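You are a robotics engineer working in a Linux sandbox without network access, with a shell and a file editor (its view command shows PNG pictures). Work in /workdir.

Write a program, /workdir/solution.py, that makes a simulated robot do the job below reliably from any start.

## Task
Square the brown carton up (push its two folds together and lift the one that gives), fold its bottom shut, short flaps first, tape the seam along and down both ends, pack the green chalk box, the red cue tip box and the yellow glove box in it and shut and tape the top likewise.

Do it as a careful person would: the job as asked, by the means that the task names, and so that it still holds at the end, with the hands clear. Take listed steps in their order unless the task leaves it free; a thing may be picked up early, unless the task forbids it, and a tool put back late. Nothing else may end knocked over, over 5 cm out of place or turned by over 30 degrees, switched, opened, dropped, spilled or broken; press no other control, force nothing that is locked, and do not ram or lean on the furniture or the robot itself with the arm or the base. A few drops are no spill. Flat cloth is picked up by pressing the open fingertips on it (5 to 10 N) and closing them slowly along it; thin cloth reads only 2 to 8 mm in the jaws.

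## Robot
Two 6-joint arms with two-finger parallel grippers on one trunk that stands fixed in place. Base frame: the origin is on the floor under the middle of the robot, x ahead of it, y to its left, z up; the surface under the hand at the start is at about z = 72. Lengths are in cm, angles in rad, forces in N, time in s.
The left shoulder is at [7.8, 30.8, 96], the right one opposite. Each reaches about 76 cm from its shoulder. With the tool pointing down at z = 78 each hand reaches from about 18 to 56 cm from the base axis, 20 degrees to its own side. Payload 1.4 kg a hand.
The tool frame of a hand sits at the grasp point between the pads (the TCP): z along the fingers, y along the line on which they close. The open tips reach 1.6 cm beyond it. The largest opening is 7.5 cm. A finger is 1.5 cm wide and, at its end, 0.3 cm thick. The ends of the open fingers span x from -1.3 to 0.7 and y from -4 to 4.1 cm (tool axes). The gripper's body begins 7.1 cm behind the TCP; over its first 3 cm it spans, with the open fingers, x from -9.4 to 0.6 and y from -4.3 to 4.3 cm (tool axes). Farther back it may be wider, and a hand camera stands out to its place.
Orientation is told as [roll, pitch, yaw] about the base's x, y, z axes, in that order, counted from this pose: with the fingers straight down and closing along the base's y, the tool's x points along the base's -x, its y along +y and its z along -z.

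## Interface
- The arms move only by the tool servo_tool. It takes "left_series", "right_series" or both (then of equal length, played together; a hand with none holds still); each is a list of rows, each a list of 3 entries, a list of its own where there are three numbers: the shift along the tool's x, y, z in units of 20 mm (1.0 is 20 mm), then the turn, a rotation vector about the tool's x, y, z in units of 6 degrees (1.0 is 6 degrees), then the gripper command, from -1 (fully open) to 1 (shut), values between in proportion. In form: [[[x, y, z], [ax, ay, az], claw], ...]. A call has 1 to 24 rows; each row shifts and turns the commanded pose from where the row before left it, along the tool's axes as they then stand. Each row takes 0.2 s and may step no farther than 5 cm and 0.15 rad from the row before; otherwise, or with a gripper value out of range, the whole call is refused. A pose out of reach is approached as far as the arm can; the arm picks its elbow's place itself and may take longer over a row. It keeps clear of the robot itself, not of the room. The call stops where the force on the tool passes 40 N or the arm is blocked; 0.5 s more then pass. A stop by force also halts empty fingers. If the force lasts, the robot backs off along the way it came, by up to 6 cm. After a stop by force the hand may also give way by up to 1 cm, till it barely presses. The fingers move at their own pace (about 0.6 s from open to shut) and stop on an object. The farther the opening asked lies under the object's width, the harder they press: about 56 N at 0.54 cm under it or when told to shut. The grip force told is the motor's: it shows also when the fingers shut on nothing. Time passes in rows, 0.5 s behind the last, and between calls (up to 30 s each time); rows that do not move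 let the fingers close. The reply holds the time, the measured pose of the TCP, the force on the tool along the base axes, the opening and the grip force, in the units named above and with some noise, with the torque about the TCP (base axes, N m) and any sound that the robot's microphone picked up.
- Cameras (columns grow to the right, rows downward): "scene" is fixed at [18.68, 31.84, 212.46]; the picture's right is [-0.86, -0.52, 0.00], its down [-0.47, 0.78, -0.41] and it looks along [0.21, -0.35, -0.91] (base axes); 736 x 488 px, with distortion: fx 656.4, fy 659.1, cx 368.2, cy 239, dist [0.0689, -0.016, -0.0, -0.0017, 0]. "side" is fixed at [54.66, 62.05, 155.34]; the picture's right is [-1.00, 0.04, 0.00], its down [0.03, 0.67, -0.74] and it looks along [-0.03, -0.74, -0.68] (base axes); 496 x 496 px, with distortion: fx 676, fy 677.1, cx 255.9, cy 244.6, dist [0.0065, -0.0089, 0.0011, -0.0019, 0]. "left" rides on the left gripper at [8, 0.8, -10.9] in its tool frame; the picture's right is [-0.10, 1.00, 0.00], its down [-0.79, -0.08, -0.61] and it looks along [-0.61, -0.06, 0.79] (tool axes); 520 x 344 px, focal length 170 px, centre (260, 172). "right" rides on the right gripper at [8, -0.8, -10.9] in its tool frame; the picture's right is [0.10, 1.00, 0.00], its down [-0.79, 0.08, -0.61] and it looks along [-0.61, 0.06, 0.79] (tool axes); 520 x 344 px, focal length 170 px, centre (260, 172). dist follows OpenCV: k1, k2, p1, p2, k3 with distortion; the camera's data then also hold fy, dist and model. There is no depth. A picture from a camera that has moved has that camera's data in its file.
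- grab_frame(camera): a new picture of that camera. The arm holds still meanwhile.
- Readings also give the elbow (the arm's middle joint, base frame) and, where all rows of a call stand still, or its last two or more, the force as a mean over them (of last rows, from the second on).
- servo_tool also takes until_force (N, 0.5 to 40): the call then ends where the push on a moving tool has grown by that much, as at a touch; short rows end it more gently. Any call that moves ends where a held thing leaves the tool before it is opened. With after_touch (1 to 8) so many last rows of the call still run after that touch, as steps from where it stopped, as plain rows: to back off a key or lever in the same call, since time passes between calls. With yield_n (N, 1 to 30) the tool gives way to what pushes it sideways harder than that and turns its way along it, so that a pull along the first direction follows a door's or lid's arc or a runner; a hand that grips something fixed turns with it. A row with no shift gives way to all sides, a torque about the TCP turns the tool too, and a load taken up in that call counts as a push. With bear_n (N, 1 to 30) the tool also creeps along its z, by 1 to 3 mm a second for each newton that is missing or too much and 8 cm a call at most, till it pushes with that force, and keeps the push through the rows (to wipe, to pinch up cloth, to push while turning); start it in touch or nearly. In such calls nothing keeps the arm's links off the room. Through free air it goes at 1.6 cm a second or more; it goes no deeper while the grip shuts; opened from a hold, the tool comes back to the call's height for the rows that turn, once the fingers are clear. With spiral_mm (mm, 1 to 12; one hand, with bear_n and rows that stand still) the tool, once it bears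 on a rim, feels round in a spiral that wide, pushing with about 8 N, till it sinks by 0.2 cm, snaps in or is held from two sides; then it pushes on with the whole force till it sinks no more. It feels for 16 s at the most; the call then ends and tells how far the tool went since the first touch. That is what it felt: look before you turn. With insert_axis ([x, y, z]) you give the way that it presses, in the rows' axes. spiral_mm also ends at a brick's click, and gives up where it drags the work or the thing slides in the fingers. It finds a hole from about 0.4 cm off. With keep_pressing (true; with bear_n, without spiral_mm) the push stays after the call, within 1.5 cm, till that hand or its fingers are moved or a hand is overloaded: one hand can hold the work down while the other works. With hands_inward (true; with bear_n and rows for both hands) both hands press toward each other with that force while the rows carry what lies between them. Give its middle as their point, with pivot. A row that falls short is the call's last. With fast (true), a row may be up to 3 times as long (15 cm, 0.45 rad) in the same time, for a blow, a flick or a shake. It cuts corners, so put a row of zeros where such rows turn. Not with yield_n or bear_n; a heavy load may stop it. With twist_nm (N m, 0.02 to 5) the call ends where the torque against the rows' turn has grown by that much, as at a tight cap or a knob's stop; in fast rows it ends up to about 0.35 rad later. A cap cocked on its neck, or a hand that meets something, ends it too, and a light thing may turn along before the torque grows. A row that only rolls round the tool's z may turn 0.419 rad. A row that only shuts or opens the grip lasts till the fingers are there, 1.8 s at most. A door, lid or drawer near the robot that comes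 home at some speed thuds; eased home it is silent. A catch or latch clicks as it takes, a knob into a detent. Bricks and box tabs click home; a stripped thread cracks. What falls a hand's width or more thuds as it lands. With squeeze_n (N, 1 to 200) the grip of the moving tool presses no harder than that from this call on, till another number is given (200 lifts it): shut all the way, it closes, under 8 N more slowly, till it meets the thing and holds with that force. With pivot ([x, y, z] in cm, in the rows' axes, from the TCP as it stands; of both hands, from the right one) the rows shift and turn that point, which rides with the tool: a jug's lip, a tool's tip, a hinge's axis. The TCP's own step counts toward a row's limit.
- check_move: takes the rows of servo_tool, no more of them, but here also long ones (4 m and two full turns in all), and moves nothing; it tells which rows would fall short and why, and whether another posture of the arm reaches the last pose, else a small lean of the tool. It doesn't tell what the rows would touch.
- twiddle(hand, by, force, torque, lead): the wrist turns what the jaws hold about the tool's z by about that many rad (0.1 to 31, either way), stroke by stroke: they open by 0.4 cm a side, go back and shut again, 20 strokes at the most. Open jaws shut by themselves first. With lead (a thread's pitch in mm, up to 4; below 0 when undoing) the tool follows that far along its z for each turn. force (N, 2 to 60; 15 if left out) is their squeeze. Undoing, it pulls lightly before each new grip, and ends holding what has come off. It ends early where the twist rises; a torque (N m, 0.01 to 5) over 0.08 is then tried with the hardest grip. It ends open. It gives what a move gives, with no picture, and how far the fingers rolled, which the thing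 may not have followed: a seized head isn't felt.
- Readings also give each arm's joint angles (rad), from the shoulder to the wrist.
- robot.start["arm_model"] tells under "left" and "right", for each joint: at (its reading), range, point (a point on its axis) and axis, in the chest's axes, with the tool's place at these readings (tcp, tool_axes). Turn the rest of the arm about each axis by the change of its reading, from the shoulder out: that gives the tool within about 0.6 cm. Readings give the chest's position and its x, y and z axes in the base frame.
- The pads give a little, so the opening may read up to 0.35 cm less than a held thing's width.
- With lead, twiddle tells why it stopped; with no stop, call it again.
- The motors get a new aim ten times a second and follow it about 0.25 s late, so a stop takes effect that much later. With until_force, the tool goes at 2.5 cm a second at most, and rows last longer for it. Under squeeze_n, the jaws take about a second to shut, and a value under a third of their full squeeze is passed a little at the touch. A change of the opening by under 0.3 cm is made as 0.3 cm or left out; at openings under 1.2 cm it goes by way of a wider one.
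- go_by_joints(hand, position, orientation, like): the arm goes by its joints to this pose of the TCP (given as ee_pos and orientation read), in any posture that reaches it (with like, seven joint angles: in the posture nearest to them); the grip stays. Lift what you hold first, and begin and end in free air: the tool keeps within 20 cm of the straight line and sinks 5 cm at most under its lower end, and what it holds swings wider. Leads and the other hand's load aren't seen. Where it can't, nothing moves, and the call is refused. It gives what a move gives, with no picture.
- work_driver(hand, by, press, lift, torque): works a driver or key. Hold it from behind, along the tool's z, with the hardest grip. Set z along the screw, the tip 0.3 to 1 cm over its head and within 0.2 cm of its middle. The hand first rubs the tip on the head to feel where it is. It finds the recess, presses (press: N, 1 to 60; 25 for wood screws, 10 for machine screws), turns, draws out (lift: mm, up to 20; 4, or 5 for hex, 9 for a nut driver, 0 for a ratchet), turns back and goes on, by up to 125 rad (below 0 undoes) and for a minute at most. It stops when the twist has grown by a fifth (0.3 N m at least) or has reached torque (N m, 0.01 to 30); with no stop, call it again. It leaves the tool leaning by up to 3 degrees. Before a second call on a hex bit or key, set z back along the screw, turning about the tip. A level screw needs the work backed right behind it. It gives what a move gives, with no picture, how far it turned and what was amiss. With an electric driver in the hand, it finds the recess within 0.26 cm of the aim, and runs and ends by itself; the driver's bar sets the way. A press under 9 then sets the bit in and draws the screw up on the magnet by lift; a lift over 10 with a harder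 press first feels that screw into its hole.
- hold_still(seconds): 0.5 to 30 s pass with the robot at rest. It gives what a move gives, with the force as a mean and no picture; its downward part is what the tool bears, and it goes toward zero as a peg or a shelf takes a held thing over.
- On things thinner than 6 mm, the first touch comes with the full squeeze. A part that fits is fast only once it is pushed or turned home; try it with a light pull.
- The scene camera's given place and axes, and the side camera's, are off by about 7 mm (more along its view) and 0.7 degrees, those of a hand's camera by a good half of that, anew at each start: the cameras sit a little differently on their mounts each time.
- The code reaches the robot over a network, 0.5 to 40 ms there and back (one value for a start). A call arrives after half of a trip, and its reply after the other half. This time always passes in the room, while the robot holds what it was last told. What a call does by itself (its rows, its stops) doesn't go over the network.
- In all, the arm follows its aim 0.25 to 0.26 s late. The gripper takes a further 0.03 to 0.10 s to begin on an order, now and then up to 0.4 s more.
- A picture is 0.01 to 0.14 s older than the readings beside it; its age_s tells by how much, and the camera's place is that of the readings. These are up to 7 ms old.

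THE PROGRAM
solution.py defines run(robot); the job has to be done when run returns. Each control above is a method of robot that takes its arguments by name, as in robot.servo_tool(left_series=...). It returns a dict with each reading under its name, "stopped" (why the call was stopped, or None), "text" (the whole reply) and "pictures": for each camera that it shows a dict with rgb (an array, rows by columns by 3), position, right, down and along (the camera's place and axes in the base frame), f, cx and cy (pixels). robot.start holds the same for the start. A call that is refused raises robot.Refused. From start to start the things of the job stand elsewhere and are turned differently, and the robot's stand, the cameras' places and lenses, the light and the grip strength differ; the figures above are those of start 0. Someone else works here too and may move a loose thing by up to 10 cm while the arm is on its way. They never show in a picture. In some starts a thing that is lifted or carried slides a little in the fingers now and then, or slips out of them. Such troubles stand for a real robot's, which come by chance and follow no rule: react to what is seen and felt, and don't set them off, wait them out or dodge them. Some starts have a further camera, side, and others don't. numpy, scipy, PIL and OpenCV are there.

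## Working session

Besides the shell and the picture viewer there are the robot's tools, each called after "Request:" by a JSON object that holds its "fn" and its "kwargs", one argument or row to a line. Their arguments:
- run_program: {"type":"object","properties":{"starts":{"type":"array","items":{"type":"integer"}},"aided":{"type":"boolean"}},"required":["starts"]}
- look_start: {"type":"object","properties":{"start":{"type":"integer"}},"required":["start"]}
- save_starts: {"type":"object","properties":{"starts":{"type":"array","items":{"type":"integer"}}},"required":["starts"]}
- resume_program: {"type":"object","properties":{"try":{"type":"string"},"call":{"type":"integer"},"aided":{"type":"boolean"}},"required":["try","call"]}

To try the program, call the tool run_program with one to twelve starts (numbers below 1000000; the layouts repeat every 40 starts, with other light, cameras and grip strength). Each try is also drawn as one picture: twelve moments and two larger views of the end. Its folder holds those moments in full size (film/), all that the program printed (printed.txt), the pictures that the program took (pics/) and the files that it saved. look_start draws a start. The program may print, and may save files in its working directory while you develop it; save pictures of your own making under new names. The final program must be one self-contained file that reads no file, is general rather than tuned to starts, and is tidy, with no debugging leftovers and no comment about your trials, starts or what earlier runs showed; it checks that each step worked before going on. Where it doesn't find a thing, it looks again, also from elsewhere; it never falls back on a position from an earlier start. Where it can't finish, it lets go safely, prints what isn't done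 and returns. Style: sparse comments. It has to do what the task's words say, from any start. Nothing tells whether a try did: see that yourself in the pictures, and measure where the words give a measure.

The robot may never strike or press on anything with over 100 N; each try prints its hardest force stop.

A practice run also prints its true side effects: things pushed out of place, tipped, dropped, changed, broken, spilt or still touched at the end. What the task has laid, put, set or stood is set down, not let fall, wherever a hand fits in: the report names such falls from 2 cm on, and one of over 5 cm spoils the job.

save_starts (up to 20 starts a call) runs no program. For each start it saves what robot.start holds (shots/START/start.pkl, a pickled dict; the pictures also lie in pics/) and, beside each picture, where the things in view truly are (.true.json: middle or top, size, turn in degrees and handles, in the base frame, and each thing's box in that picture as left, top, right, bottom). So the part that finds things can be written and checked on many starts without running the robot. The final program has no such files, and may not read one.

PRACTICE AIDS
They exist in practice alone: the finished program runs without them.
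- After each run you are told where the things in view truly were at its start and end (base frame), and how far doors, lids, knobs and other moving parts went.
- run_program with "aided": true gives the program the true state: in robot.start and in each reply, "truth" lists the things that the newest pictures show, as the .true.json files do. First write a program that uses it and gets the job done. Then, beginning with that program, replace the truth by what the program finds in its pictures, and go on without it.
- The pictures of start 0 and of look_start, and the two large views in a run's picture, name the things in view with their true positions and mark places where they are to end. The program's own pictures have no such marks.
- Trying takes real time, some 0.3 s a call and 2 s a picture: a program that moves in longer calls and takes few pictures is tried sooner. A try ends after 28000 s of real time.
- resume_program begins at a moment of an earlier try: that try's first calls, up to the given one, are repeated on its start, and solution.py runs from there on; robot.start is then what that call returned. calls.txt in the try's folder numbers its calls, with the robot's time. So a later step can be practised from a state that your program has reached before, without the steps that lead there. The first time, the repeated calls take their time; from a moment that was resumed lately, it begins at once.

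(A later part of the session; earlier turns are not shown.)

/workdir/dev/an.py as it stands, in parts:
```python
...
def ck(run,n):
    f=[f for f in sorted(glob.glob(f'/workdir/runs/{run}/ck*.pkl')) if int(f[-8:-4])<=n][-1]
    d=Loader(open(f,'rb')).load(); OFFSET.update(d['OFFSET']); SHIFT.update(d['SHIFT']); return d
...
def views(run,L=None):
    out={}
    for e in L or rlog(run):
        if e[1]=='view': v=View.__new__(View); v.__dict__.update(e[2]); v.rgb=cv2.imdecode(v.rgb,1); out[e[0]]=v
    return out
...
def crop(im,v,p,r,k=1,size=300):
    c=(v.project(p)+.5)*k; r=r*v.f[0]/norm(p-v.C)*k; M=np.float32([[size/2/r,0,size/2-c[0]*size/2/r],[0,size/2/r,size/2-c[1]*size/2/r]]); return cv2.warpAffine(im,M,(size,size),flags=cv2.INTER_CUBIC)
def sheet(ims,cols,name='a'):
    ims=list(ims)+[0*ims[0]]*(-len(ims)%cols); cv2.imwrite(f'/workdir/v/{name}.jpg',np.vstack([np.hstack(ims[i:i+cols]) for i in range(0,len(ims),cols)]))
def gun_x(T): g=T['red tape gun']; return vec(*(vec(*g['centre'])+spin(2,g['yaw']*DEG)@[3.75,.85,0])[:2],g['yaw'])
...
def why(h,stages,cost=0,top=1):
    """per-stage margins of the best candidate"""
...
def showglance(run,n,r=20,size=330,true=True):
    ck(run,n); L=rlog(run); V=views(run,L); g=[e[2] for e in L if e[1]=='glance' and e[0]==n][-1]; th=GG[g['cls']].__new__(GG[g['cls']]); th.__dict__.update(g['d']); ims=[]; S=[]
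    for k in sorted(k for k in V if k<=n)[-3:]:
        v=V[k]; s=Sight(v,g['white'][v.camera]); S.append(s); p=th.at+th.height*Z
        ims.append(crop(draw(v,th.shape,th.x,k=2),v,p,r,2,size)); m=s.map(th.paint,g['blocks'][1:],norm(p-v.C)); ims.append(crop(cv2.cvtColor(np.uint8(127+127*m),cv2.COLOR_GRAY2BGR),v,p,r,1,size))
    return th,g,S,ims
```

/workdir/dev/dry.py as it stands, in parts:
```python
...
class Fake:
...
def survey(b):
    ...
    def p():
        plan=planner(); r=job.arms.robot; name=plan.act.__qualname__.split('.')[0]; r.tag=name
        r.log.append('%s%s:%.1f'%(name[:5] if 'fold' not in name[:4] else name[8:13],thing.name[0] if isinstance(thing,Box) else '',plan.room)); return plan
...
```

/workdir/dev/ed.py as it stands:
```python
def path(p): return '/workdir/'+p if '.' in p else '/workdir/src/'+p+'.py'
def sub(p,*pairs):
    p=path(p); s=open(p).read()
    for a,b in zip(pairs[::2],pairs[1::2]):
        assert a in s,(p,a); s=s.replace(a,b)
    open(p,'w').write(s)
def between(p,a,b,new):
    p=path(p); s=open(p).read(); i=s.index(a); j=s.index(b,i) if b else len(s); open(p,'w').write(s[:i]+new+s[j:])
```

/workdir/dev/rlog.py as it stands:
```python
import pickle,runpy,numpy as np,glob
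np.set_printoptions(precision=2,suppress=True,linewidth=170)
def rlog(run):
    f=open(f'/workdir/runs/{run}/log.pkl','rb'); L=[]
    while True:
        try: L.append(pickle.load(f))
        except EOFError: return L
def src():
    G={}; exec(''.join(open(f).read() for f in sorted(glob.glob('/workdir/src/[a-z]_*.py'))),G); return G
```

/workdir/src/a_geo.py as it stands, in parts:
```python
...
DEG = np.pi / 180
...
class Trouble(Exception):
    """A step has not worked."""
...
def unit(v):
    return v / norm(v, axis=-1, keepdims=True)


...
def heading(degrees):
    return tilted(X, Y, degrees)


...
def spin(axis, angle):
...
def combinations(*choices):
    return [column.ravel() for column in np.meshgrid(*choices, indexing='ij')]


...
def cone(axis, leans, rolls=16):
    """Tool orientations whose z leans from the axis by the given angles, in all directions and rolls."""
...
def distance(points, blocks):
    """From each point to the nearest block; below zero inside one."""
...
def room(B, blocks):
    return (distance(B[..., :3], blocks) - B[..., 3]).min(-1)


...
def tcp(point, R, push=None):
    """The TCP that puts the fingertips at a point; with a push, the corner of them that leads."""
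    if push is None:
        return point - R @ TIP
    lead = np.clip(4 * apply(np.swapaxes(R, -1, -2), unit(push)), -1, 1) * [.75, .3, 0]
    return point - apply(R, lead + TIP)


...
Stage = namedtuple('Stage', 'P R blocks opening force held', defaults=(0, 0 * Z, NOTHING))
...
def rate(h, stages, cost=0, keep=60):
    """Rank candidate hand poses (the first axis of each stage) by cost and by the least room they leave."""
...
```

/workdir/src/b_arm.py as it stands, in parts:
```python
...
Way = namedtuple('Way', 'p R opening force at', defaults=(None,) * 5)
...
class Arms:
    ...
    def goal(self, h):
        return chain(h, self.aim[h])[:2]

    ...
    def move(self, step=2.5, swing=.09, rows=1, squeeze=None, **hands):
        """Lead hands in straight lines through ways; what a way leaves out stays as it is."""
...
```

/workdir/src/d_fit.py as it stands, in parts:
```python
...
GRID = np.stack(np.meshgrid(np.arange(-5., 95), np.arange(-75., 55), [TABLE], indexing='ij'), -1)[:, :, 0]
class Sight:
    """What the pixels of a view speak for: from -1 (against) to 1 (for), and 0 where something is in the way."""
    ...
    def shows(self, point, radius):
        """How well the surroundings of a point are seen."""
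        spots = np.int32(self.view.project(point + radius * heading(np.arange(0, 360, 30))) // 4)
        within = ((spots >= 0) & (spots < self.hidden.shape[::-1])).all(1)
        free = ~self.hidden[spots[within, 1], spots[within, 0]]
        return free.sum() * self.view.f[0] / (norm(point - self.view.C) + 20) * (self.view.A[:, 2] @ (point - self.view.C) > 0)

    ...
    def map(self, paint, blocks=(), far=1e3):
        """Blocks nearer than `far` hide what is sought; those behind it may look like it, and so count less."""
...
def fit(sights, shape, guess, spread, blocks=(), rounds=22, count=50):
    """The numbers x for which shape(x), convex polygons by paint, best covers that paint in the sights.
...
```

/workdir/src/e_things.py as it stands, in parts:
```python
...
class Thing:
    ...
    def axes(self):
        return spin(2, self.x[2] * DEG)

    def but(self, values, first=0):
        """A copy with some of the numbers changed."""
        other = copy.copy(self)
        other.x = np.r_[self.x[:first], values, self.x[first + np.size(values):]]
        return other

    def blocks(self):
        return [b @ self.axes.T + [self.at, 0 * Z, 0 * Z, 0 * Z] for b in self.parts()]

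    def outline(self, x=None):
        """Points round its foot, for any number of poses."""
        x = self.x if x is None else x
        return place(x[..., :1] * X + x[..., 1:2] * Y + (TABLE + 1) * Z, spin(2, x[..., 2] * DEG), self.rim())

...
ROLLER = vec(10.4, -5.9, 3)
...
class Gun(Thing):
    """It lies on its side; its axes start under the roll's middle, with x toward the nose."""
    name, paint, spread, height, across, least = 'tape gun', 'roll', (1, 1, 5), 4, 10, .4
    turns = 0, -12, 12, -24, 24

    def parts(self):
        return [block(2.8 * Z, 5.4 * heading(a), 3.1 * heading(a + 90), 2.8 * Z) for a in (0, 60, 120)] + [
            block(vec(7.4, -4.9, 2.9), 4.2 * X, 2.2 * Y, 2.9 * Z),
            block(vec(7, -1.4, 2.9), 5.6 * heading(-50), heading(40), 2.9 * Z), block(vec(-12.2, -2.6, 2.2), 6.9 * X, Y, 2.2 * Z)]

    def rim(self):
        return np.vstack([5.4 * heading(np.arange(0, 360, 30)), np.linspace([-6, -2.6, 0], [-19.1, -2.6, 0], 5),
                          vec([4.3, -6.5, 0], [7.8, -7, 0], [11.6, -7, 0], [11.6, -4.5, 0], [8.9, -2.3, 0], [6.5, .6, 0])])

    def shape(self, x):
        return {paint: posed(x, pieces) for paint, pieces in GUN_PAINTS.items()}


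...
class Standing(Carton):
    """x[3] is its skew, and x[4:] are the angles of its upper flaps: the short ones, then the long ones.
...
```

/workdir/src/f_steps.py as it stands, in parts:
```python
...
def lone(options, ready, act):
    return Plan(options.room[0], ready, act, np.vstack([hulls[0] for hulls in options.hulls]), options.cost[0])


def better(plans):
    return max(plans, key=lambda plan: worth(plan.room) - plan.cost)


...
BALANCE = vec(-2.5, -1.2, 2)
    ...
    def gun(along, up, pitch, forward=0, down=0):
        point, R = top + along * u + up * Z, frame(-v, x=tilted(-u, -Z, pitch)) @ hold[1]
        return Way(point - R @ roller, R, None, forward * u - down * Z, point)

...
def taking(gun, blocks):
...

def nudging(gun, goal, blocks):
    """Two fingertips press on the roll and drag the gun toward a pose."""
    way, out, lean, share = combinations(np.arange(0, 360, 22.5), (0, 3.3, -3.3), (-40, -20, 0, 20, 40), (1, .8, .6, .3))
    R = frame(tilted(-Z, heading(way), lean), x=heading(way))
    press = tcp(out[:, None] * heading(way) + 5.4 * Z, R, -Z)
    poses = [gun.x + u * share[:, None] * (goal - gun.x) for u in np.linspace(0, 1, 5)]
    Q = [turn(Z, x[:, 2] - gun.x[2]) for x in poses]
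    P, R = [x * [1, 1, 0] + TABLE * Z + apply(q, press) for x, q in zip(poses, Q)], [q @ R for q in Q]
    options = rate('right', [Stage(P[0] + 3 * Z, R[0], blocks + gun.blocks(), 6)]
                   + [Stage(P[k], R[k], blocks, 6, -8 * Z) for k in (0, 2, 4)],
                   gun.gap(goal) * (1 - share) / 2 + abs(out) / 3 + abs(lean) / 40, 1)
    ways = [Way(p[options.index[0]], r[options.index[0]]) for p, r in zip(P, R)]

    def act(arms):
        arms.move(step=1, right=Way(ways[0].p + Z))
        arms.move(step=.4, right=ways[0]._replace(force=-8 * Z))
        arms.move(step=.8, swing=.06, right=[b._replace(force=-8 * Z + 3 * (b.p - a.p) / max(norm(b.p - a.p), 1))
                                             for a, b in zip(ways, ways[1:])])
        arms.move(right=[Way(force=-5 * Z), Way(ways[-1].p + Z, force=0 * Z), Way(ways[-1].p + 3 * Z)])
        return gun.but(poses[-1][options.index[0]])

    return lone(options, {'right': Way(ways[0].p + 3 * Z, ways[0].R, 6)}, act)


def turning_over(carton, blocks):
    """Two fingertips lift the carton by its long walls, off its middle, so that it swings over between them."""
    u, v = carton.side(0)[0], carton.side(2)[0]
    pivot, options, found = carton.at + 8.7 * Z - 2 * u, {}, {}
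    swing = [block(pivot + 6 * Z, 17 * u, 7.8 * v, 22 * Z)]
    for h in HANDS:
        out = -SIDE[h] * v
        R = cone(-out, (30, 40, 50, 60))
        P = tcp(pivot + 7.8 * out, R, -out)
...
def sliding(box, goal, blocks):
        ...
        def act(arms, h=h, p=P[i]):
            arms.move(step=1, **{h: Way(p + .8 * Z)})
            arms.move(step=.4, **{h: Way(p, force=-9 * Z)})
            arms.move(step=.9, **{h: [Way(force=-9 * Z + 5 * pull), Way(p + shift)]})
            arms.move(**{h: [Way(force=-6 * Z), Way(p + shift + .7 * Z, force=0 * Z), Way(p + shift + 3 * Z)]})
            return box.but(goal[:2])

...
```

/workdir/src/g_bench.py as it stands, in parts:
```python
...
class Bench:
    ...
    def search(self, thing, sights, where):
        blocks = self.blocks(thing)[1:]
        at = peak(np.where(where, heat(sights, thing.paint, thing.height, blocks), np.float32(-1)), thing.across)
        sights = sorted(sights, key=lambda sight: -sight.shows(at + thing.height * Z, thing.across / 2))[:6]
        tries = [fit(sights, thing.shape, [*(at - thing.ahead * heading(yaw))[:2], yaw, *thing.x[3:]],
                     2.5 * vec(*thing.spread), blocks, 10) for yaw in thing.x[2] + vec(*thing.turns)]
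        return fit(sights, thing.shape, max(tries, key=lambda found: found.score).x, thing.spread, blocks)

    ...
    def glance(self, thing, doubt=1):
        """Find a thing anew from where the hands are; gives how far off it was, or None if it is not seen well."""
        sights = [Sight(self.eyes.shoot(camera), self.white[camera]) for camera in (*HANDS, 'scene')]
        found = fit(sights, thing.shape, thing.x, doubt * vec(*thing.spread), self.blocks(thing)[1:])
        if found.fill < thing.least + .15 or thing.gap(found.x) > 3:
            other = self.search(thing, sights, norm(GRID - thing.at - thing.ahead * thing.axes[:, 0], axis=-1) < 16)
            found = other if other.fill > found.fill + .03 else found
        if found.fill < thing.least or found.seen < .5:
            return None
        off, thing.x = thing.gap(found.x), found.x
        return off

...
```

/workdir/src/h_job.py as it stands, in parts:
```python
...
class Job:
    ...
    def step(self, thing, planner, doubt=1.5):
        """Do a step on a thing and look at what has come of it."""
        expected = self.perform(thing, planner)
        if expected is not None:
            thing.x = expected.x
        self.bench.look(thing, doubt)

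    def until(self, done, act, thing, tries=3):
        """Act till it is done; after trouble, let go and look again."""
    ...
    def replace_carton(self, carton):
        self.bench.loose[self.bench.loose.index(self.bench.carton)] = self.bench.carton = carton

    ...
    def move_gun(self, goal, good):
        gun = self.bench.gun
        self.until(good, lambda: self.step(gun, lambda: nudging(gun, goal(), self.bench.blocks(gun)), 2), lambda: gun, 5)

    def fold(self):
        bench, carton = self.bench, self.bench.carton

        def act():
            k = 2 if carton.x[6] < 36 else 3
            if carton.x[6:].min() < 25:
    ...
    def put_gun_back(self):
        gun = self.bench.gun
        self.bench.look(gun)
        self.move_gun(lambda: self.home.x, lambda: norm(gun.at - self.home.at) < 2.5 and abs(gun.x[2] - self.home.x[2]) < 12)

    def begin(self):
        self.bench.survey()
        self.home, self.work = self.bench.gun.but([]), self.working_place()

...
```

```bash
cd /workdir && cat src/d_fit.py | sed -n 1,135p; grep "tape gun" runs/082_start1[013]/trace.txt | cut -c1-170 | sed 's/  */ /g' | head -24
```

```text
# ---------------------------------------------------------------- finding things

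# Hue (degrees), its tolerance and half the usual saturation.
PAINTS = {'brown': (44.5, 10.5, .19), 'yellow': (22, 12, .2), 'red': (85, 11, .25), 'green': (-63, 22, .14),
          'tape': (40, 12, .5)}
GRID = np.stack(np.meshgrid(np.arange(-5., 95), np.arange(-75., 55), [TABLE], indexing='ij'), -1)[:, :, 0]


class Sight:
    """What the pixels of a view speak for: from -1 (against) to 1 (for), and 0 where something is in the way."""

    def __init__(self, view, white):
        self.view, self.maps, hulls = view, {}, []
        for h, (angles, width, held) in view.arms.items():
            c = chain(h, angles + OFFSET[h])
            body = skin(c, width, held)
            hulls += ([body[norm(body[:, :3] - view.C, axis=1) > 6] + [0, 0, 0, .25], links(c)] if h == view.camera
                      else [body + [0, 0, 0, .6], hull(c)])
        hulls, blocks = np.vstack(hulls), [grown(b, .4) for b in TRUNK]
        rows, columns = view.rgb.shape[:2]
        pixels = np.stack(np.meshgrid(np.arange(1.5, columns, 4), np.arange(1.5, rows, 4)), -1)
        self.rays = (view.rays(pixels.reshape(-1, 2)) @ view.A.T).reshape(*pixels.shape[:2], 3)
        away = hulls[:, :3] - view.C
        far = norm(away, axis=1)
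        wide = np.sqrt(np.maximum(1 - ((hulls[:, 3] + .015 * far) / far) ** 2, 0))
        self.hidden = (self.rays @ unit(away[wide > 0]).T > wide[wide > 0]).any(-1) | (self.depth(blocks) < np.inf)
        r, g, b = np.moveaxis(cv2.GaussianBlur(view.rgb.astype(np.float32), (0, 0), .6) / np.float32(unit(white) * 3 ** .5), -1, 0)
        self.level = (r + g + b) / 3
        self.hue, self.strength = np.arctan2(r - g, g - b) / DEG, np.hypot(r - g, g - b) / (self.level + 10)
        middle = self.depth([block(vec(36, -5, TABLE), 18 * X, 28 * Y, .1 * Z)]) < np.inf
        plain = self.level[self.shown(self.hidden | ~middle) & (self.strength < .08)]
        self.level /= np.percentile(plain, 75) if len(plain) > 200 else white.mean()

    def depth(self, blocks):
        found = np.full(self.rays.shape[:2], np.inf)
        for b in blocks:
            dual = np.linalg.inv(b[1:])
            start, pace = (self.view.C - b[0]) @ dual, self.rays @ dual + 1e-9
            enter, leave = ((-np.sign(pace) - start) / pace).max(-1), ((np.sign(pace) - start) / pace).min(-1)
            found = np.where(np.maximum(enter, 0) < leave, np.minimum(found, enter), found)
        return found

    def shown(self, hidden):
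        return cv2.resize(np.float32(hidden), self.level.shape[::-1]) < .3

    def shows(self, point, radius):
        """How well the surroundings of a point are seen."""
        spots = np.int32(self.view.project(point + radius * heading(np.arange(0, 360, 30))) // 4)
        within = ((spots >= 0) & (spots < self.hidden.shape[::-1])).all(1)
        free = ~self.hidden[spots[within, 1], spots[within, 0]]
        return free.sum() * self.view.f[0] / (norm(point - self.view.C) + 20) * (self.view.A[:, 2] @ (point - self.view.C) > 0)

    def likeness(self, paint):
        if paint == 'table':
            return np.minimum(2 - self.strength / .07, (self.level - .52) / .1)
        if paint == 'dark':
            return (.5 - self.level) / .12
        if paint == 'roll':
            return np.max([self.likeness('tape'), self.likeness('red'), np.minimum(self.likeness('brown'), 0)], 0)
        hue, tolerance, half = PAINTS[paint]
        value = np.minimum(2 * self.strength / half - 2, (tolerance - abs(self.hue - hue)) / 3)
        label = np.minimum(np.maximum(self.level - 1.1, .4 - self.level) / .1 - 1, 0)
        return np.where(self.strength < .2, np.maximum(value, label), value) if paint in BOXES else value

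    def map(self, paint, blocks=(), far=1e3):
        """Blocks nearer than `far` hide what is sought; those behind it may look like it, and so count less."""
        if paint not in self.maps:
            self.maps[paint] = np.clip(self.likeness(paint), -1, 1).astype(np.float32)
        depth = self.depth(blocks)
        votes = self.maps[paint] * self.shown(self.hidden | (depth < far))
        return np.where(self.shown(depth < np.inf), votes, np.minimum(votes, .3 * votes))


def heat(sights, paint, height, blocks=()):
    """The mean vote of the sights over the table's grid, at a height above it."""
    total, count = 0, .5
    for sight in sights:
        where = np.float32(sight.view.project(GRID + height * Z))
        vote = cv2.remap(sight.map(paint, blocks), where, None, cv2.INTER_LINEAR)
        total, count = total + vote, count + (vote != 0)
    return np.float32(total / count)


def peak(votes, size):
    return GRID[np.unravel_index(cv2.blur(votes, (size, size)).argmax(), votes.shape)]


Fit = namedtuple('Fit', 'x fill seen score')


def fit(sights, shape, guess, spread, blocks=(), rounds=22, count=50):
    """The numbers x for which shape(x), convex polygons by paint, best covers that paint in the sights.

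    Also gives the balance of the votes inside the outline, and in how many views' worth it is seen."""
    rng, guess, spread = np.random.default_rng(0), vec(*guess), vec(*spread)
    first = shape(guess[None])
    middle, layers = np.mean([polygons[0].mean((0, 1)) for polygons in first.values()], 0), []
    for sight in sights:
        far = norm(middle - sight.view.C)
        if (middle - sight.view.C) @ sight.view.A[:, 2] > .4 * far:
            layers += [(sight.view, paint, sight.map(paint, blocks, far), far / sight.view.f[0]) for paint in first]

    def cover(corners, votes):
        low = np.clip(corners.min((0, 1)) // 16, 0, votes.shape[::-1])
        part = votes[low[1]:max(corners[..., 1].max() // 16 + 2, 0), low[0]:max(corners[..., 0].max() // 16 + 2, 0)]
        mask = np.zeros(part.shape, np.uint8)
        for polygon in np.int32(corners - 16 * low) if part.size else ():
            cv2.fillConvexPoly(mask, polygon, 1, cv2.LINE_8, 4)
        return part[mask.view(bool)]

    mean, cov = guess, np.diag(spread ** 2)
    for k in range(rounds):
        tries = mean + rng.normal(size=(count * (3 if k < 2 else 1), len(mean))) @ np.linalg.cholesky(cov).T
        drawn, score = shape(tries), -.3 * (((tries - guess) / spread) ** 2).sum(1)
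        for view, paint, votes, scale in layers:
            score += [cover(corners, votes).sum() * scale * .2 for corners in np.int32(16 * view.project(drawn[paint]))]
        best = tries[np.argsort(-score)[:count // 5]]
        step, mean = best - mean, best.mean(0)
        cov = .45 * cov + .55 * (.3 * step.T @ step / len(best) + .7 * np.cov(best.T)) + 1e-6 * np.diag(spread ** 2)
    drawn, total, shown, seen = shape(mean[None]), 0, 1e-6, 0
    for view, paint, votes, scale in layers:
        corners = view.project(drawn[paint][0])
        inside = cover(np.int32(16 * corners), votes)
        total, shown = total + np.sign(inside).sum() * scale, shown + np.count_nonzero(inside) * scale
        seen += np.count_nonzero(inside) / max(cv2.contourArea(cv2.convexHull(np.float32(corners.reshape(-1, 2)))), 1)
    return Fit(mean, total / shown, seen / len(first), score.max())


def posed(x, points):
    """Points of a thing whose first three numbers are its x, y and turn."""
    R = spin(2, x[:, 2] * DEG)
    return np.c_[x[:, :2], np.full(len(x), TABLE)][:, None, None] + points @ np.swapaxes(R, 1, 2)[:, None]


runs/082_start10/trace.txt: 52 84 find tape gun [31.3 -45.0 -37.0] err [-0.2 0.0 0.0] z2.9 tilt0 f0.72/4.5
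runs/082_start11/trace.txt: 52 84 find tape gun [15.6 -41.0 -45.4] err [-0.3 -0.1 -0.4] z2.9 tilt0 f0.63/3.0
runs/082_start11/trace.txt: 320 601 see tape gun off0.6 [15.4 -40.4 -45.3] err [-0.4 0.4 -0.3] z2.9 tilt0 f0.50/1.4 f0.50/1.4 cpu4.3
runs/082_start11/trace.txt: 324 608 see tape gun off15.1 [8.1 -34.1 8.9] err [-7.7 6.8 53.9] z2.9 tilt0 f0.31/0.7 f0.71/0.6 cpu4.7
runs/082_start11/trace.txt: 332 622 see tape gun off2.4 [8.8 -35.0 2.4] err [-7.1 5.8 47.4] z2.9 tilt0 f0.80/1.2 cpu0.9
runs/082_start11/trace.txt: 340 630 see tape gun off5.3 [7.6 -35.5 17.5] err [-8.3 5.3 62.5] z2.9 tilt0 f0.45/0.9 f0.39/1.6 cpu4.4
runs/082_start11/trace.txt: 348 642 see tape gun off4.2 [5.7 -34.2 28.1] err [-10.2 6.7 73.1] z2.9 tilt0 f0.54/0.8 f0.38/1.7 cpu4.6
runs/082_start11/trace.txt: 356 654 see tape gun off5.6 [7.8 -35.0 7.7] err [-8.1 5.8 52.7] z2.9 tilt0 f0.79/1.1 f0.31/1.0 cpu4.5
runs/082_start11/trace.txt: 364 665 see tape gun off3.6 [9.2 -34.7 -2.0] err [-6.6 6.1 43.0] z2.9 tilt0 f0.85/1.2 f0.49/1.5 cpu4.4
runs/082_start13/trace.txt: 52 84 find tape gun [13.8 -32.5 -24.2] err [-0.9 0.2 -1.2] z2.9 tilt0 f0.73/3.1
runs/082_start13/trace.txt: 272 514 see tape gun None [13.8 -32.5 -24.2] err [-0.9 0.2 -1.2] z2.9 tilt0 f0.37/1.3 f0.37/1.3 cpu4.4
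runs/082_start13/trace.txt: 277 520 see tape gun off0.3 [13.6 -32.3 -23.5] err [-1.0 0.4 -0.5] z2.9 tilt0 f0.44/1.3 f0.43/1.3 cpu4.5
runs/082_start13/trace.txt: 285 532 see tape gun off0.3 [13.5 -32.4 -22.7] err [-1.2 0.3 0.3] z2.9 tilt0 f0.42/1.3 f0.42/1.3 cpu4.3
runs/082_start13/trace.txt: 293 543 see tape gun off0.5 [13.4 -32.4 -21.5] err [-1.3 0.2 1.5] z2.9 tilt0 f0.41/1.3 f0.41/1.3 cpu4.3
runs/082_start13/trace.txt: 301 554 see tape gun off0.1 [13.4 -32.5 -21.2] err [-1.3 0.2 1.8] z2.9 tilt0 f0.46/1.3 f0.46/1.3 cpu4.5
runs/082_start13/trace.txt: 309 565 see tape gun off0.2 [13.4 -32.4 -21.6] err [-1.2 0.3 1.4] z2.9 tilt0 f0.45/1.3 f0.44/1.3 cpu4.4
runs/082_start13/trace.txt: 317 576 see tape gun off0.3 [13.4 -32.5 -21.1] err [-1.3 0.2 1.9] z2.9 tilt0 f0.44/1.3 f0.45/1.3 cpu4.4
```

```bash
cd /workdir && cat > /tmp/a.py <<'E'
from an import *
ims=[]
for n in (320,324):
    th,g,S,im=showglance('082_start11',n,22,250); ims+=im
sheet(ims,6)
E
dev/py /tmp/a.py
```

```text
(no output)
```

View /workdir/v/a.jpg

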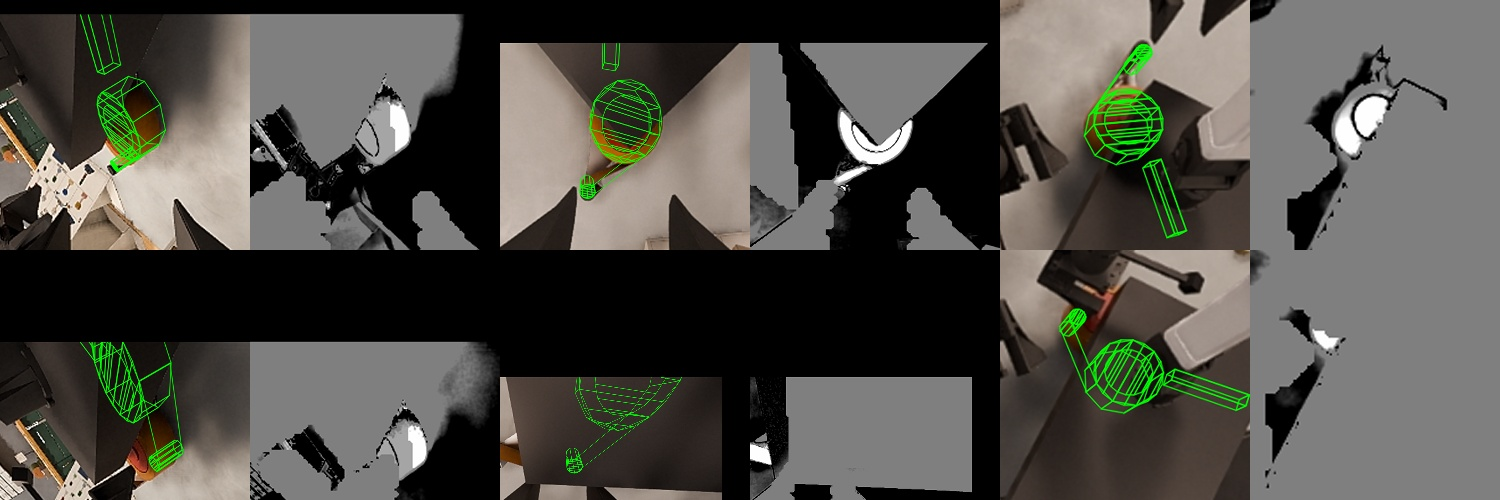

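```bash
cd /workdir && sed -n 60,80p dev/dry.py; cat > /tmp/a.py <<'E'
import sys; sys.argv=sys.argv[:1]
from dry import *
np.set_printoptions(precision=1,suppress=True,linewidth=200)
for n in range(40):
    r=Fake.now=Fake(n); r.n=n; r.log=[]; r.pics=0; job=r.job=Job(r); b=job.bench; b.survey(); g=b.gun; bl=b.blocks(g,b.carton)
    t=taking(g,bl).room; a=nudging(g,g.x+[.1,0,0],bl).room
    far=[nudging(g.but(g.x+[d,0,0]),g.x+[d+.1,0,0],bl).room for d in (2,3.5)] if a<.8 else ''
    R=cone(-Z,(0,15,30,45,60)); w,rad,i=combinations(range(-90,91,30),(0,3,4.5),range(len(R))); P=tcp(g.at+5.4*Z+rad[:,None]*heading(w),R[i],-Z)
    o=rate('right',[Stage(P+2.5*Z,R[i],bl+g.blocks()),Stage(P,R[i],bl,0,-9*Z),Stage(P+5*X,R[i],bl,0,-9*Z)],R[i,2,2]+1,1); k=o.index[0]
    print(n,g.x,'take %.1f two %.1f'%(t,a),np.round(far,1) if a<.8 else '','one %.1f'%o.room[0],(w[k],rad[k],R[i[k],:,2]) if a<.8 else '')
E
dev/py /tmp/a.py | sed 's/np.float64//g; s/np.int64//g; s/array//'
```

```text
        except Exception: ok='CRASH '+name+traceback.format_exc()[-600:]; break
    print(n,ok,'t%.0f pics%d cpu%.0f'%(r.t,r.pics,time.time()-t),' '.join(r.log)[-330:],r.warn or '',flush=True); return job
if __name__=='__main__':
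    for n in sys.argv[1:]: one(int(n),int(os.environ.get('UPTO',99)))
0 [ 21.3 -49.8 -21. ] take -6.5 two 3.0  one 2.8 
1 [ 25.2 -48.1 -46. ] take -9.2 two 3.0  one 2.8 
2 [ 23.  -26.7 -45. ] take -9.0 two 2.5  one 2.7 
3 [ 19.  -44.8 -37. ] take -9.0 two 2.1  one 2.8 
4 [ 20.4 -50.7 -64. ] take -9.0 two 2.7  one 3.0 
5 [ 21.1 -43.9 -48. ] take -13.2 two 2.6  one 2.5 
6 [ 19.3 -46.8 -41. ] take -9.0 two 2.6  one 2.5 
7 [ 25.7 -50.9 -53. ] take -10.3 two 3.0  one 3.0 
8 [ 18.5 -38.9 -53. ] take -9.0 two 2.3  one 2.5 
9 [ 19.8 -49.4 -46. ] take -9.0 two 2.5  one 2.9 
10 [ 31.5 -45.1 -37. ] take -10.2 two 3.0  one 3.0 
11 [ 15.9 -40.9 -45. ] take -16.7 two 1.1  one 2.6 
12 [ 20. -46. -40.] take -9.0 two 2.6  one 2.9 
13 [ 14.7 -32.7 -23. ] take -15.6 two 0.2 [1.7 3. ] one 1.8 ((0), (4.5), ([-0.6, -0.4, -0.7]))
14 [  8.3 -39.3 -60. ] take -13.8 two -3.0 [-2.5 -2.1] one -0.7 ((-90), (4.5), ([ 0.2,  0.8, -0.5]))
15 [ 22.5 -48.2 -40. ] take -9.0 two 3.0  one 3.0 
16 [ 18.2 -46.  -40. ] take -9.0 two 2.6  one 3.0 
17 [ 22.5 -39.6 -36. ] take -10.9 two 2.6  one 3.0 
18 [ 32.8 -43.3 -64. ] take -1.2 two 3.0  one 2.7 
19 [ 16.6 -43.  -53. ] take -16.2 two 2.5  one 2.5 
20 [ 14.9 -36.5 -51. ] take -13.8 two 0.4 [1.9 3. ] one 2.1 ((0), (4.5), ([-0.3,  0.7, -0.7]))
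21 [ 21.3 -37.5 -41. ] take -11.0 two 1.0  one 2.7 
22 [ 23.6 -35.1 -23. ] take -13.8 two 2.2  one 2.9 
23 [ 26.8 -43.1 -64. ] take -4.4 two 3.0  one 3.0 
24 [ 21.3 -31.1 -70. ] take -9.0 two 3.0  one 2.6 
25 [ 24.5 -39.1 -40. ] take -9.0 two 2.6  one 3.0 
26 [ 20.9 -41.5 -57. ] take -9.0 two 2.6  one 2.7 
27 [ 18.6 -37.2 -41. ] take -10.3 two 3.0  one 2.5 
28 [ 17.6 -44.9 -22. ] take -9.0 two 1.7  one 3.0 
29 [ 23.3 -31.7 -50. ] take -9.0 two 3.0  one 2.5 
30 [ 11.8 -39.9 -43. ] take -16.9 two -1.7 [-0.9  0.5] one -0.1 ((-90), (4.5), ([-0.8,  0.3, -0.5]))
31 [ 16.  -40.7 -60. ] take -13.8 two 1.2  one 2.4 
32 [ 20.3 -40.8 -69. ] take -9.0 two 1.2  one 2.6 
33 [ 20.5 -40.6 -43. ] take -15.1 two 2.4  one 2.7 
34 [ 28.9 -55.9 -33. ] take -4.3 two 2.8  one 3.0 
35 [ 12.4 -37.3 -45. ] take -13.8 two -2.2 [-0.2  0.9] one -0.3 ((0), (4.5), ([-0.6, -0.6, -0.5]))
36 [ 22.4 -53.6 -60. ] take -10.6 two 3.0  one 3.0 
37 [ 22.6 -30.3 -33. ] take -9.0 two 3.0  one 2.7 
38 [ 22.5 -34.  -36. ] take -10.3 two 2.1  one 2.6 
39 [ 19.3 -31.3 -61. ] take -9.0 two 2.9  one 2.9 
```

```bash
cd /workdir && cat > /tmp/a.py <<'E'
from an import *
d,b,S=survey('082_start10')
g=b.gun; p=g.at+g.axes@[3,-2,3]
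S=sorted(S,key=lambda s:-s.shows(p,8))[:6]
sheet([crop(s.view.rgb[...,::-1].copy(),s.view,p,16,1,400) for s in S],3)
E
dev/py /tmp/a.py; ls runs/023*/ runs/024*/pics | head -30 | tr '\n' ' '
```

```text
runs/023_start2/: 08_side.pkl 09_right.pkl 09_side.pkl 10_right.pkl 10_side.pkl 11_right.pkl 11_side.pkl 12_side.pkl 13_right.pkl 13_scene.pkl 13_side.pkl calls.txt film film.png pics printed.txt solution.py  runs/024_start2/pics: 023_side.json 023_side.png 033_side.json 033_side.png 036_side.json 036_side.png 038_side.json 038_side.png 041_side.json 041_side.png 
```

View /workdir/v/a.jpg

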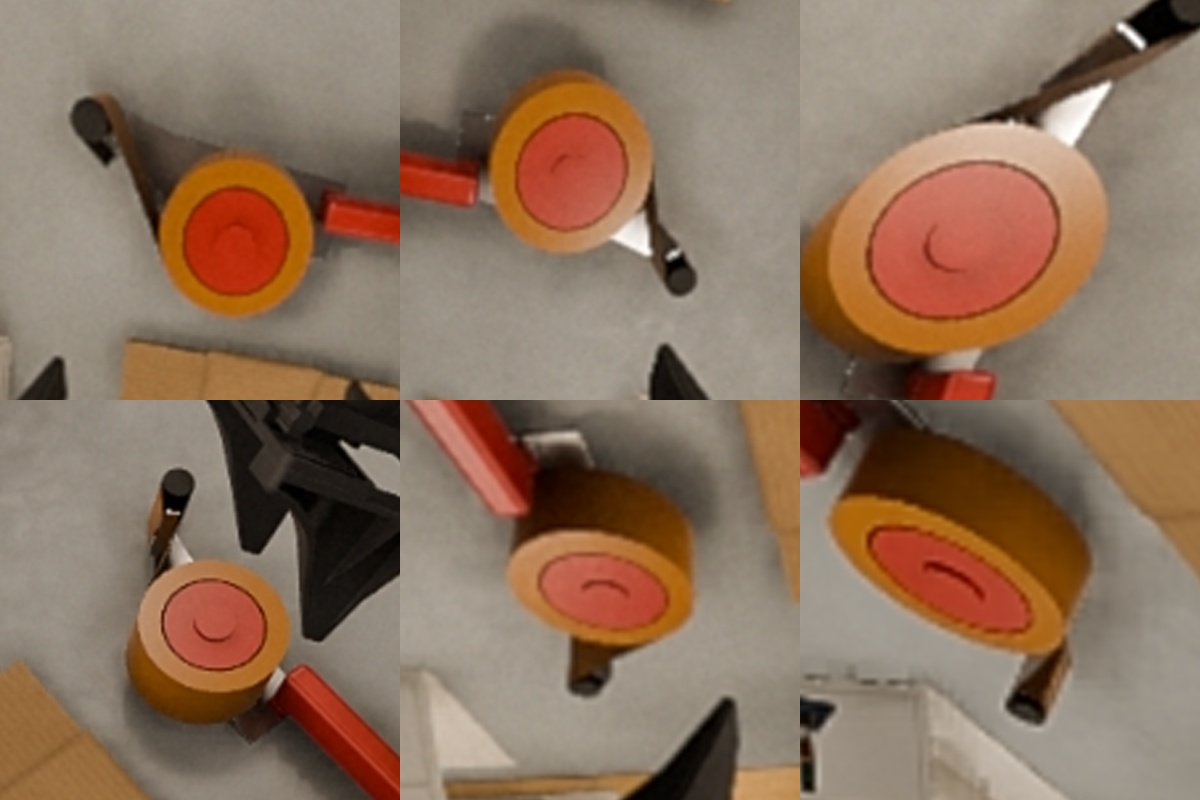

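```bash
cd /workdir && cat > /tmp/a.py <<'E'
import sys; sys.argv=sys.argv[:1]
from dry import *
import an
np.set_printoptions(precision=1,suppress=True,linewidth=200)
for n in (14,30,35,13):
    r=Fake.now=Fake(n); r.n=n; r.log=[]; r.pics=0; job=r.job=Job(r); b=job.bench; b.survey(); g=b.gun; bl=b.blocks(g,b.carton)
    R=cone(-Z,(0,15,30,45,55,65,75),24); w,rad,i=combinations(range(-120,91,15),(4,4.7),range(len(R))); P=tcp(g.at+5.4*Z+rad[:,None]*heading(w),R[i],-Z)
    st=[Stage(P+1.5*Z+1.5*heading(w),R[i],bl+g.blocks()),Stage(P,R[i],bl,0,-8*Z),Stage(P+3*unit(heading(w)+X),R[i],bl,0,-8*Z)]
    o=rate('right',st,(R[i,2,2]+1)/3,1); k=o.index[0]
    print(n,g.x,'one %.1f'%o.room[0],w[k],rad[k],R[i[k],:,2],R[i[k],:,0]); an.why('right',st,(R[i,2,2]+1)/3)
    P=tcp(g.at+g.axes@ROLLER+2.6*Z,R,-Z); st=[Stage(P+2*Z,R,bl+g.blocks()),Stage(P,R,bl,0,-8*Z),Stage(P+5*heading(-45),R,bl,0,-8*Z)]
    o=rate('right',st,(R[:,2,2]+1),1); print('  roller %.1f'%o.room[0],R[o.index[0],:,2])
E
dev/py /tmp/a.py; dev/py dev/lay.py 14 30 35 13 >/dev/null
```

```text
14 [  8.3 -39.3 -60. ] one -0.1 -90 4.7 [ 0.2  0.8 -0.6] [-1.   0.3 -0. ]
   right room-0.1 cost0.1 guard:0.9 guard:-0.1 link#4:0.0
  roller 2.5 [ 0.  0. -1.]
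30 [ 11.8 -39.9 -43. ] one 0.5 -90 4.7 [ 0.5  0.7 -0.6] [-0.8  0.5 -0.1]
   right room0.5 cost0.1 lim1:0.6 guard:0.5 link#4:0.6
  roller 3.0 [ 0.  0. -1.]
35 [ 12.4 -37.3 -45. ] one 0.6 0 4.7 [-0.6 -0.8 -0.3] [-0.7  0.7 -0.3]
   right room0.6 cost0.2 lim4:1.4 guard:0.6 lim4:1.3
  roller 2.8 [ 0.  0. -1.]
13 [ 14.7 -32.7 -23. ] one 2.4 0 4.7 [-0.7 -0.5 -0.6] [-0.5  0.8 -0.1]
   right room2.4 cost0.1 lim4:2.7 guard:2.4 lim4:2.7
  roller 2.5 [ 0.  -0.3 -1. ]
```

View /workdir/v/a.png

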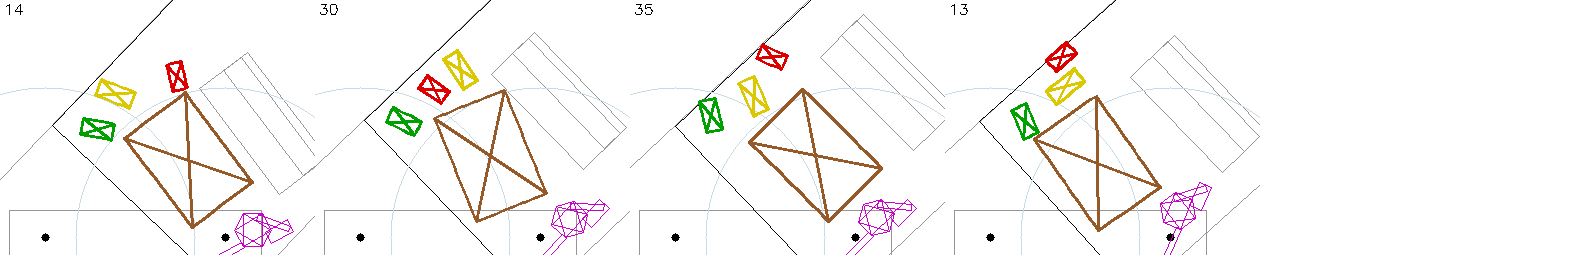

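```bash
cd /workdir && python3 - <<'E'
import sys; sys.path.insert(0,'dev')
from ed import *
sub('f_steps','''def turning_over(carton, blocks):''','''def hauling(gun, goal, blocks):
    """Where the roll is out of reach, a fingertip presses on the roller's end; the gun trails it and turns as it must."""
    R, start, arm = cone(-Z, (0, 20, 35), 12), gun.at + gun.axes @ ROLLER + 2.6 * Z, gun.axes @ (ROLLER - BALANCE) * [1, 1, 0]
    way, far, i = combinations(np.arange(0, 360, 22.5), (3, 5, 8), range(len(R)))
    R, shift = R[i], far[:, None] * heading(way)
    yaw = gun.x[2] + np.cross(arm, shift)[:, 2] / (arm @ arm + 49) / DEG
    poses, P = np.c_[(start + shift - spin(2, yaw * DEG) @ ROLLER)[:, :2], yaw], tcp(start, R, -Z)
    cost = (3 + norm(poses[:, :2] - goal[:2], axis=1) / 2 + abs(yaw - goal[2]) / 25 + 2 * R[:, 2, 2] + 2
            + 30 * np.maximum(.5 - distance(gun.outline(poses), blocks[1:]).min(1), 0))
    options = rate('right', [Stage(P + 2.5 * Z, R, blocks), Stage(P + Z, R, blocks + gun.blocks(), 0, -8 * Z),
                             Stage(P + shift, R, blocks, 0, -8 * Z)], cost, 1)
    i = options.index[0]

    def act(arms):
        press_and_drag(arms, 'right', P[i], shift[i])
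        return gun.but(poses[i])

    return lone(options, {'right': Way(P[i] + 2.5 * Z, R[i], 0)}, act)


def turning_over(carton, blocks):''',
'''def nudging(gun, goal, blocks):''','''def press_and_drag(arms, h, p, shift):
    arms.move(step=1, **{h: Way(p + .8 * Z)})
    arms.move(step=.4, **{h: Way(p, force=-9 * Z)})
    if arms.pose(h)[0][2] < p[2] - 1.5:
        raise Trouble('the fingertip has missed what it was to press on')
    arms.move(step=.9, **{h: [Way(force=-9 * Z + 5 * unit(shift)), Way(p + shift)]})
    arms.move(**{h: [Way(force=-6 * Z), Way(p + shift + .7 * Z, force=0 * Z), Way(p + shift + 3 * Z)]})


def nudging(gun, goal, blocks):''',
'''            arms.move(step=1, **{h: Way(p + .8 * Z)})
            arms.move(step=.4, **{h: Way(p, force=-9 * Z)})
            arms.move(step=.9, **{h: [Way(force=-9 * Z + 5 * pull), Way(p + shift)]})
            arms.move(**{h: [Way(force=-6 * Z), Way(p + shift + .7 * Z, force=0 * Z), Way(p + shift + 3 * Z)]})
''','''            press_and_drag(arms, h, p, shift)
''')
sub('h_job','''        gun = self.bench.gun
        self.until(good, lambda: self.step(gun, lambda: nudging(gun, goal(), self.bench.blocks(gun)), 2), lambda: gun, 5)
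''','''        gun = self.bench.gun

        def act():
            pose = goal()
            self.step(gun, lambda: better(way(gun, pose, self.bench.blocks(gun)) for way in (nudging, hauling)), 2)

        self.until(good, act, lambda: gun, 7)
''','''norm(gun.at - self.home.at) < 2.5 and abs(gun.x[2] - self.home.x[2]) < 12''','''norm(gun.at - self.home.at) < 2.8 and abs(gun.x[2] - self.home.x[2]) < 15''')
sub('g_bench','''found = other if other.fill > found.fill + .03 else found''','''found = other if other.score > found.score + 3 else found''')
sub('e_things',"(1, 1, 5), 4, 10, .4","(1, 1, 5), 4, 10, .25")
E
cat > /tmp/a.py <<'E'
from an import *
import time
for run in ('082_start11','082_start13'):
  L=rlog(run); V=views(run,L)
  for n in {'082_start11':(320,324,332),'082_start13':(272,277,285)}[run]:
    d=ck(run,n); b=d['job'].bench; g=[e[2] for e in L if e[1]=='glance' and e[0]==n][-1]; T=gun_x(g['T'])
    S=[Sight(V[k],g['white'][V[k].camera]) for k in sorted(k for k in V if k<=n)[-3:]]
    th=b.gun; th.x=T+[.3,.3,0]
    f=fit(S,th.shape,th.x,th.spread,b.blocks(th)[1:]); o=b.search(th,S,norm(GRID-th.at,axis=-1)<16)
    print(run,n,'fit',f.x-T,np.array(f[1:]),'search',o.x-T,np.array(o[1:]))
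E
dev/py /tmp/a.py
cat > /tmp/g.py <<'E'
import sys; A=sys.argv[1:]; sys.argv=sys.argv[:1]
from dry import *
np.set_printoptions(precision=1,suppress=True,linewidth=200)
for n in map(int,A):
    r=Fake.now=Fake(n); r.n=n; r.log=[]; r.pics=0; job=r.job=Job(r); b=job.bench; t=time.time()
    try:
        job.begin(); job.replace_carton(Standing([*job.work,0,92,92,50,50])); g=b.gun; x0=g.x.copy()
        job.move_gun(job.gun_place,lambda:taking(g,b.blocks(g)).room>.4); x1=g.x.copy(); r.log.append('|'); job.put_gun_back(); ok='ok'
    except Trouble as e: ok='FAIL '+str(e); x1=g.x
    print(n,ok,x0,x1,g.x-x0,' '.join(r.log),r.warn or '','cpu%.0f'%(time.time()-t),flush=True)
E
(dev/py /tmp/g.py $(seq 0 2 38) > /tmp/g0.txt & dev/py /tmp/g.py $(seq 1 2 39) > /tmp/g1.txt; wait); sort -n /tmp/g0.txt /tmp/g1.txt | sed 's/  */ /g; s/nudgi/n/g; s/hauli/h/g' | cut -c1-200
```

```text
082_start11 320 fit [-0.43  0.45 -0.13] [  0.51   1.44 102.79] search [-0.44  0.42 -0.44] [  0.5    1.43 102.23]
082_start11 324 fit [-1.2   2.13  3.56] [ 0.3   0.71 16.53] search [-7.7   6.79 53.83] [ 0.71  0.59 33.97]
082_start11 332 fit [-0.14  0.35 -9.58] [ 0.56  1.15 89.08] search [-0.12  0.37 -9.81] [ 0.55  1.15 90.06]
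082_start13 272 fit [-1.22  0.29  0.5 ] [ 0.37  1.26 36.83] search [-1.26  0.25  0.71] [ 0.37  1.26 37.5 ]
082_start13 277 fit [-1.03  0.39 -0.41] [ 0.43  1.26 40.53] search [-1.04  0.37 -0.32] [ 0.43  1.27 41.09]
082_start13 285 fit [-1.08  0.34 -0.08] [ 0.42  1.26 39.48] search [-1.08  0.34 -0.1 ] [ 0.42  1.26 40.03]
0 ok [ 21.3 -49.8 -21. ] [ 33.3 -57.8 -101. ] [0. 0. 0.] n:2.6 | n:2.5 cpu3
1 ok [ 25.2 -48.1 -46. ] [ 29.2 -48.1 -86. ] [0. 0. 0.] n:3.0 | n:3.0 cpu12
2 FAIL right hand: no free way [ 23. -26.7 -45. ] [ 27. -24.7 -105. ] [ 4. 2. -60.] n:1.0 | n:0.8 !right_hand:_no n:0.8 !right_hand:_no n:0.8 !right_hand:_no n:0.8 !right_hand:_no n:0.8 !right_hand:_n
3 ok [ 19. -44.8 -37. ] [ 27. -48.8 -97. ] [0. 0. 0.] n:2.1 | n:2.6 cpu3
4 ok [ 20.4 -50.7 -64. ] [ 26.4 -50.7 -94. ] [0. 0. 0.] n:2.6 | n:3.0 cpu3
5 ok [ 21.1 -43.9 -48. ] [ 29.1 -47.9 -88. ] [0. 0. 0.] n:2.5 | n:2.6 cpu3
6 ok [ 19.3 -46.8 -41. ] [ 29.3 -50.8 -101. ] [0. 0. 0.] n:2.6 | n:2.6 cpu3
7 ok [ 25.7 -50.9 -53. ] [ 27.7 -46.9 -123. ] [ 0.4 0.8 -14. ] n:0.3 | n:0.9 cpu4
8 ok [ 18.5 -38.9 -53. ] [ 26.5 -44.9 -143. ] [0. 0. 0.] n:0.4 n:3.0 | n:0.4 cpu4
9 ok [ 19.8 -49.4 -46. ] [ 27.8 -51.4 -96. ] [0. 0. 0.] n:2.6 | n:3.0 cpu3
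10 ok [ 31.5 -45.1 -37. ] [ 33.5 -45.1 -67. ] [0. 0. 0.] n:3.0 | n:3.0 cpu6
11 ok [ 15.9 -40.9 -45. ] [ 27.9 -48.9 -85. ] [0. 0. 0.] n:1.1 | n:1.3 cpu3
12 ok [ 20. -46. -40.] [ 32. -46. -70.] [0. 0. 0.] n:2.6 | n:2.6 cpu6
13 ok [ 14.7 -32.7 -23. ] [ 25.7 -38.9 -104. ] [ 1.8 0.8 -7.9] h:2.6 n:1.3 | n:2.4 n:2.4 n:0.7 h:2.4 cpu5
14 FAIL it does not get there [ 8.3 -39.3 -60. ] [ 13.7 -43.6 -44.3] [ 5.4 -4.3 15.7] h:2.5 h:2.4 h:2.4 h:2.4 h:2.4 h:2.4 h:2.4 cpu9
15 ok [ 22.5 -48.2 -40. ] [ 30.5 -52.2 -100. ] [0. 0. 0.] n:2.5 | n:3.0 cpu3
16 ok [ 18.2 -46. -40. ] [ 28.2 -50. -90. ] [0. 0. 0.] n:3.0 | n:2.0 cpu2
17 ok [ 22.5 -39.6 -36. ] [ 30.5 -41.6 -76. ] [0. 0. 0.] n:2.5 | n:2.3 cpu3
18 ok [ 32.8 -43.3 -64. ] [ 32.8 -39.3 -94. ] [0. 0. 0.] n:2.2 | n:2.1 cpu3
19 ok [ 16.6 -43. -53. ] [ 28.6 -51. -93. ] [0. 0. 0.] n:2.5 | n:2.5 cpu3
20 ok [ 14.9 -36.5 -51. ] [ 34.4 -34.9 -61.1] [ 1.6 0.1 -0.8] h:2.4 n:1.6 | n:2.4 n:1.6 cpu4
21 FAIL it does not get there [ 21.3 -37.5 -41. ] [ 16.6 -29.1 -51.5] [ -4.7 8.4 -10.5] h:2.3 h:1.4 h:0.6 h:0.3 h:0.6 h:0.3 h:0.6 {'hng rguard': -0.6} cpu9
22 FAIL it does not get there [ 23.6 -35.1 -23. ] [ 28.8 -34.7 -71. ] [ 5.2 0.4 -48. ] n:0.5 n:3.0 n:3.0 n:3.0 n:3.0 n:3.0 n:3.0 cpu10
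23 ok [ 26.8 -43.1 -64. ] [ 36.8 -41.1 -64. ] [0. 0. 0.] n:3.0 | n:3.0 cpu4
24 ok [ 21.3 -31.1 -70. ] [ 33.3 -29.1 -70. ] [0. 0. 0.] n:3.0 | n:3.0 cpu3
25 ok [ 24.5 -39.1 -40. ] [ 32.5 -35.1 -70. ] [0. 0. 0.] n:2.0 | n:2.3 cpu3
26 ok [ 20.9 -41.5 -57. ] [ 28.9 -45.5 -87. ] [0. 0. 0.] n:2.6 | n:2.3 cpu3
27 ok [ 18.6 -37.2 -41. ] [ 38.6 -53.2 -81. ] [0. 0. 0.] n:1.8 | n:2.2 cpu4
28 ok [ 17.6 -44.9 -22. ] [ 27.6 -50.9 -92. ] [0. 0. 0.] n:1.7 | n:1.8 cpu3
29 ok [ 23.3 -31.7 -50. ] [ 29.3 -33.7 -90. ] [0. 0. 0.] n:2.7 | n:2.2 cpu3
30 FAIL it does not get there [ 11.8 -39.9 -43. ] [ 14.9 -40.3 -76.2] [ 3.1 -0.4 -33.2] h:2.4 n:1.1 | n:0.9 h:2.4 h:2.4 h:2.4 h:2.4 h:2.4 h:2.4 cpu6
31 ok [ 16. -40.7 -60. ] [ 32. -50.7 -90. ] [0. 0. 0.] n:0.9 | n:1.2 cpu3
32 FAIL right hand: no free way [ 20.3 -40.8 -69. ] [ 28.3 -35.8 -83.1] [ 8. 5. -14.1] h:2.4 h:2.5 h:2.5 n:0.7 | n:1.8 !right_hand:_no n:1.8 !right_hand:_no n:1.8 !right_hand:_no n:1.8 !right_hand:_no
33 ok [ 20.5 -40.6 -43. ] [ 28.5 -42.6 -83. ] [0. 0. 0.] n:2.4 | n:2.5 cpu3
34 ok [ 28.9 -55.9 -33. ] [ 26.9 -49.9 -93. ] [0. 0. 0.] n:3.0 | n:3.0 cpu9
35 FAIL it does not get there [ 12.4 -37.3 -45. ] [ 14.1 -37. -66.2] [ 1.7 0.2 -21.2] h:2.4 n:2.6 | n:0.9 n:0.3 h:2.4 h:2.4 h:2.4 h:2.4 h:2.4 cpu6
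36 ok [ 22.4 -53.6 -60. ] [ 28.4 -51.6 -100. ] [0. 0. 0.] n:3.0 | n:3.0 cpu8
37 ok [ 22.6 -30.3 -33. ] [ 36.6 -42.3 -63. ] [0. 0. 0.] n:2.8 | n:2.7 cpu3
38 ok [ 22.5 -34. -36. ] [ 38.5 -50. -76. ] [0. 0. 0.] n:2.1 | n:1.5 cpu3
39 ok [ 19.3 -31.3 -61. ] [ 27.3 -33.3 -91. ] [0. 0. 0.] n:0.8 | n:2.0 cpu3
```

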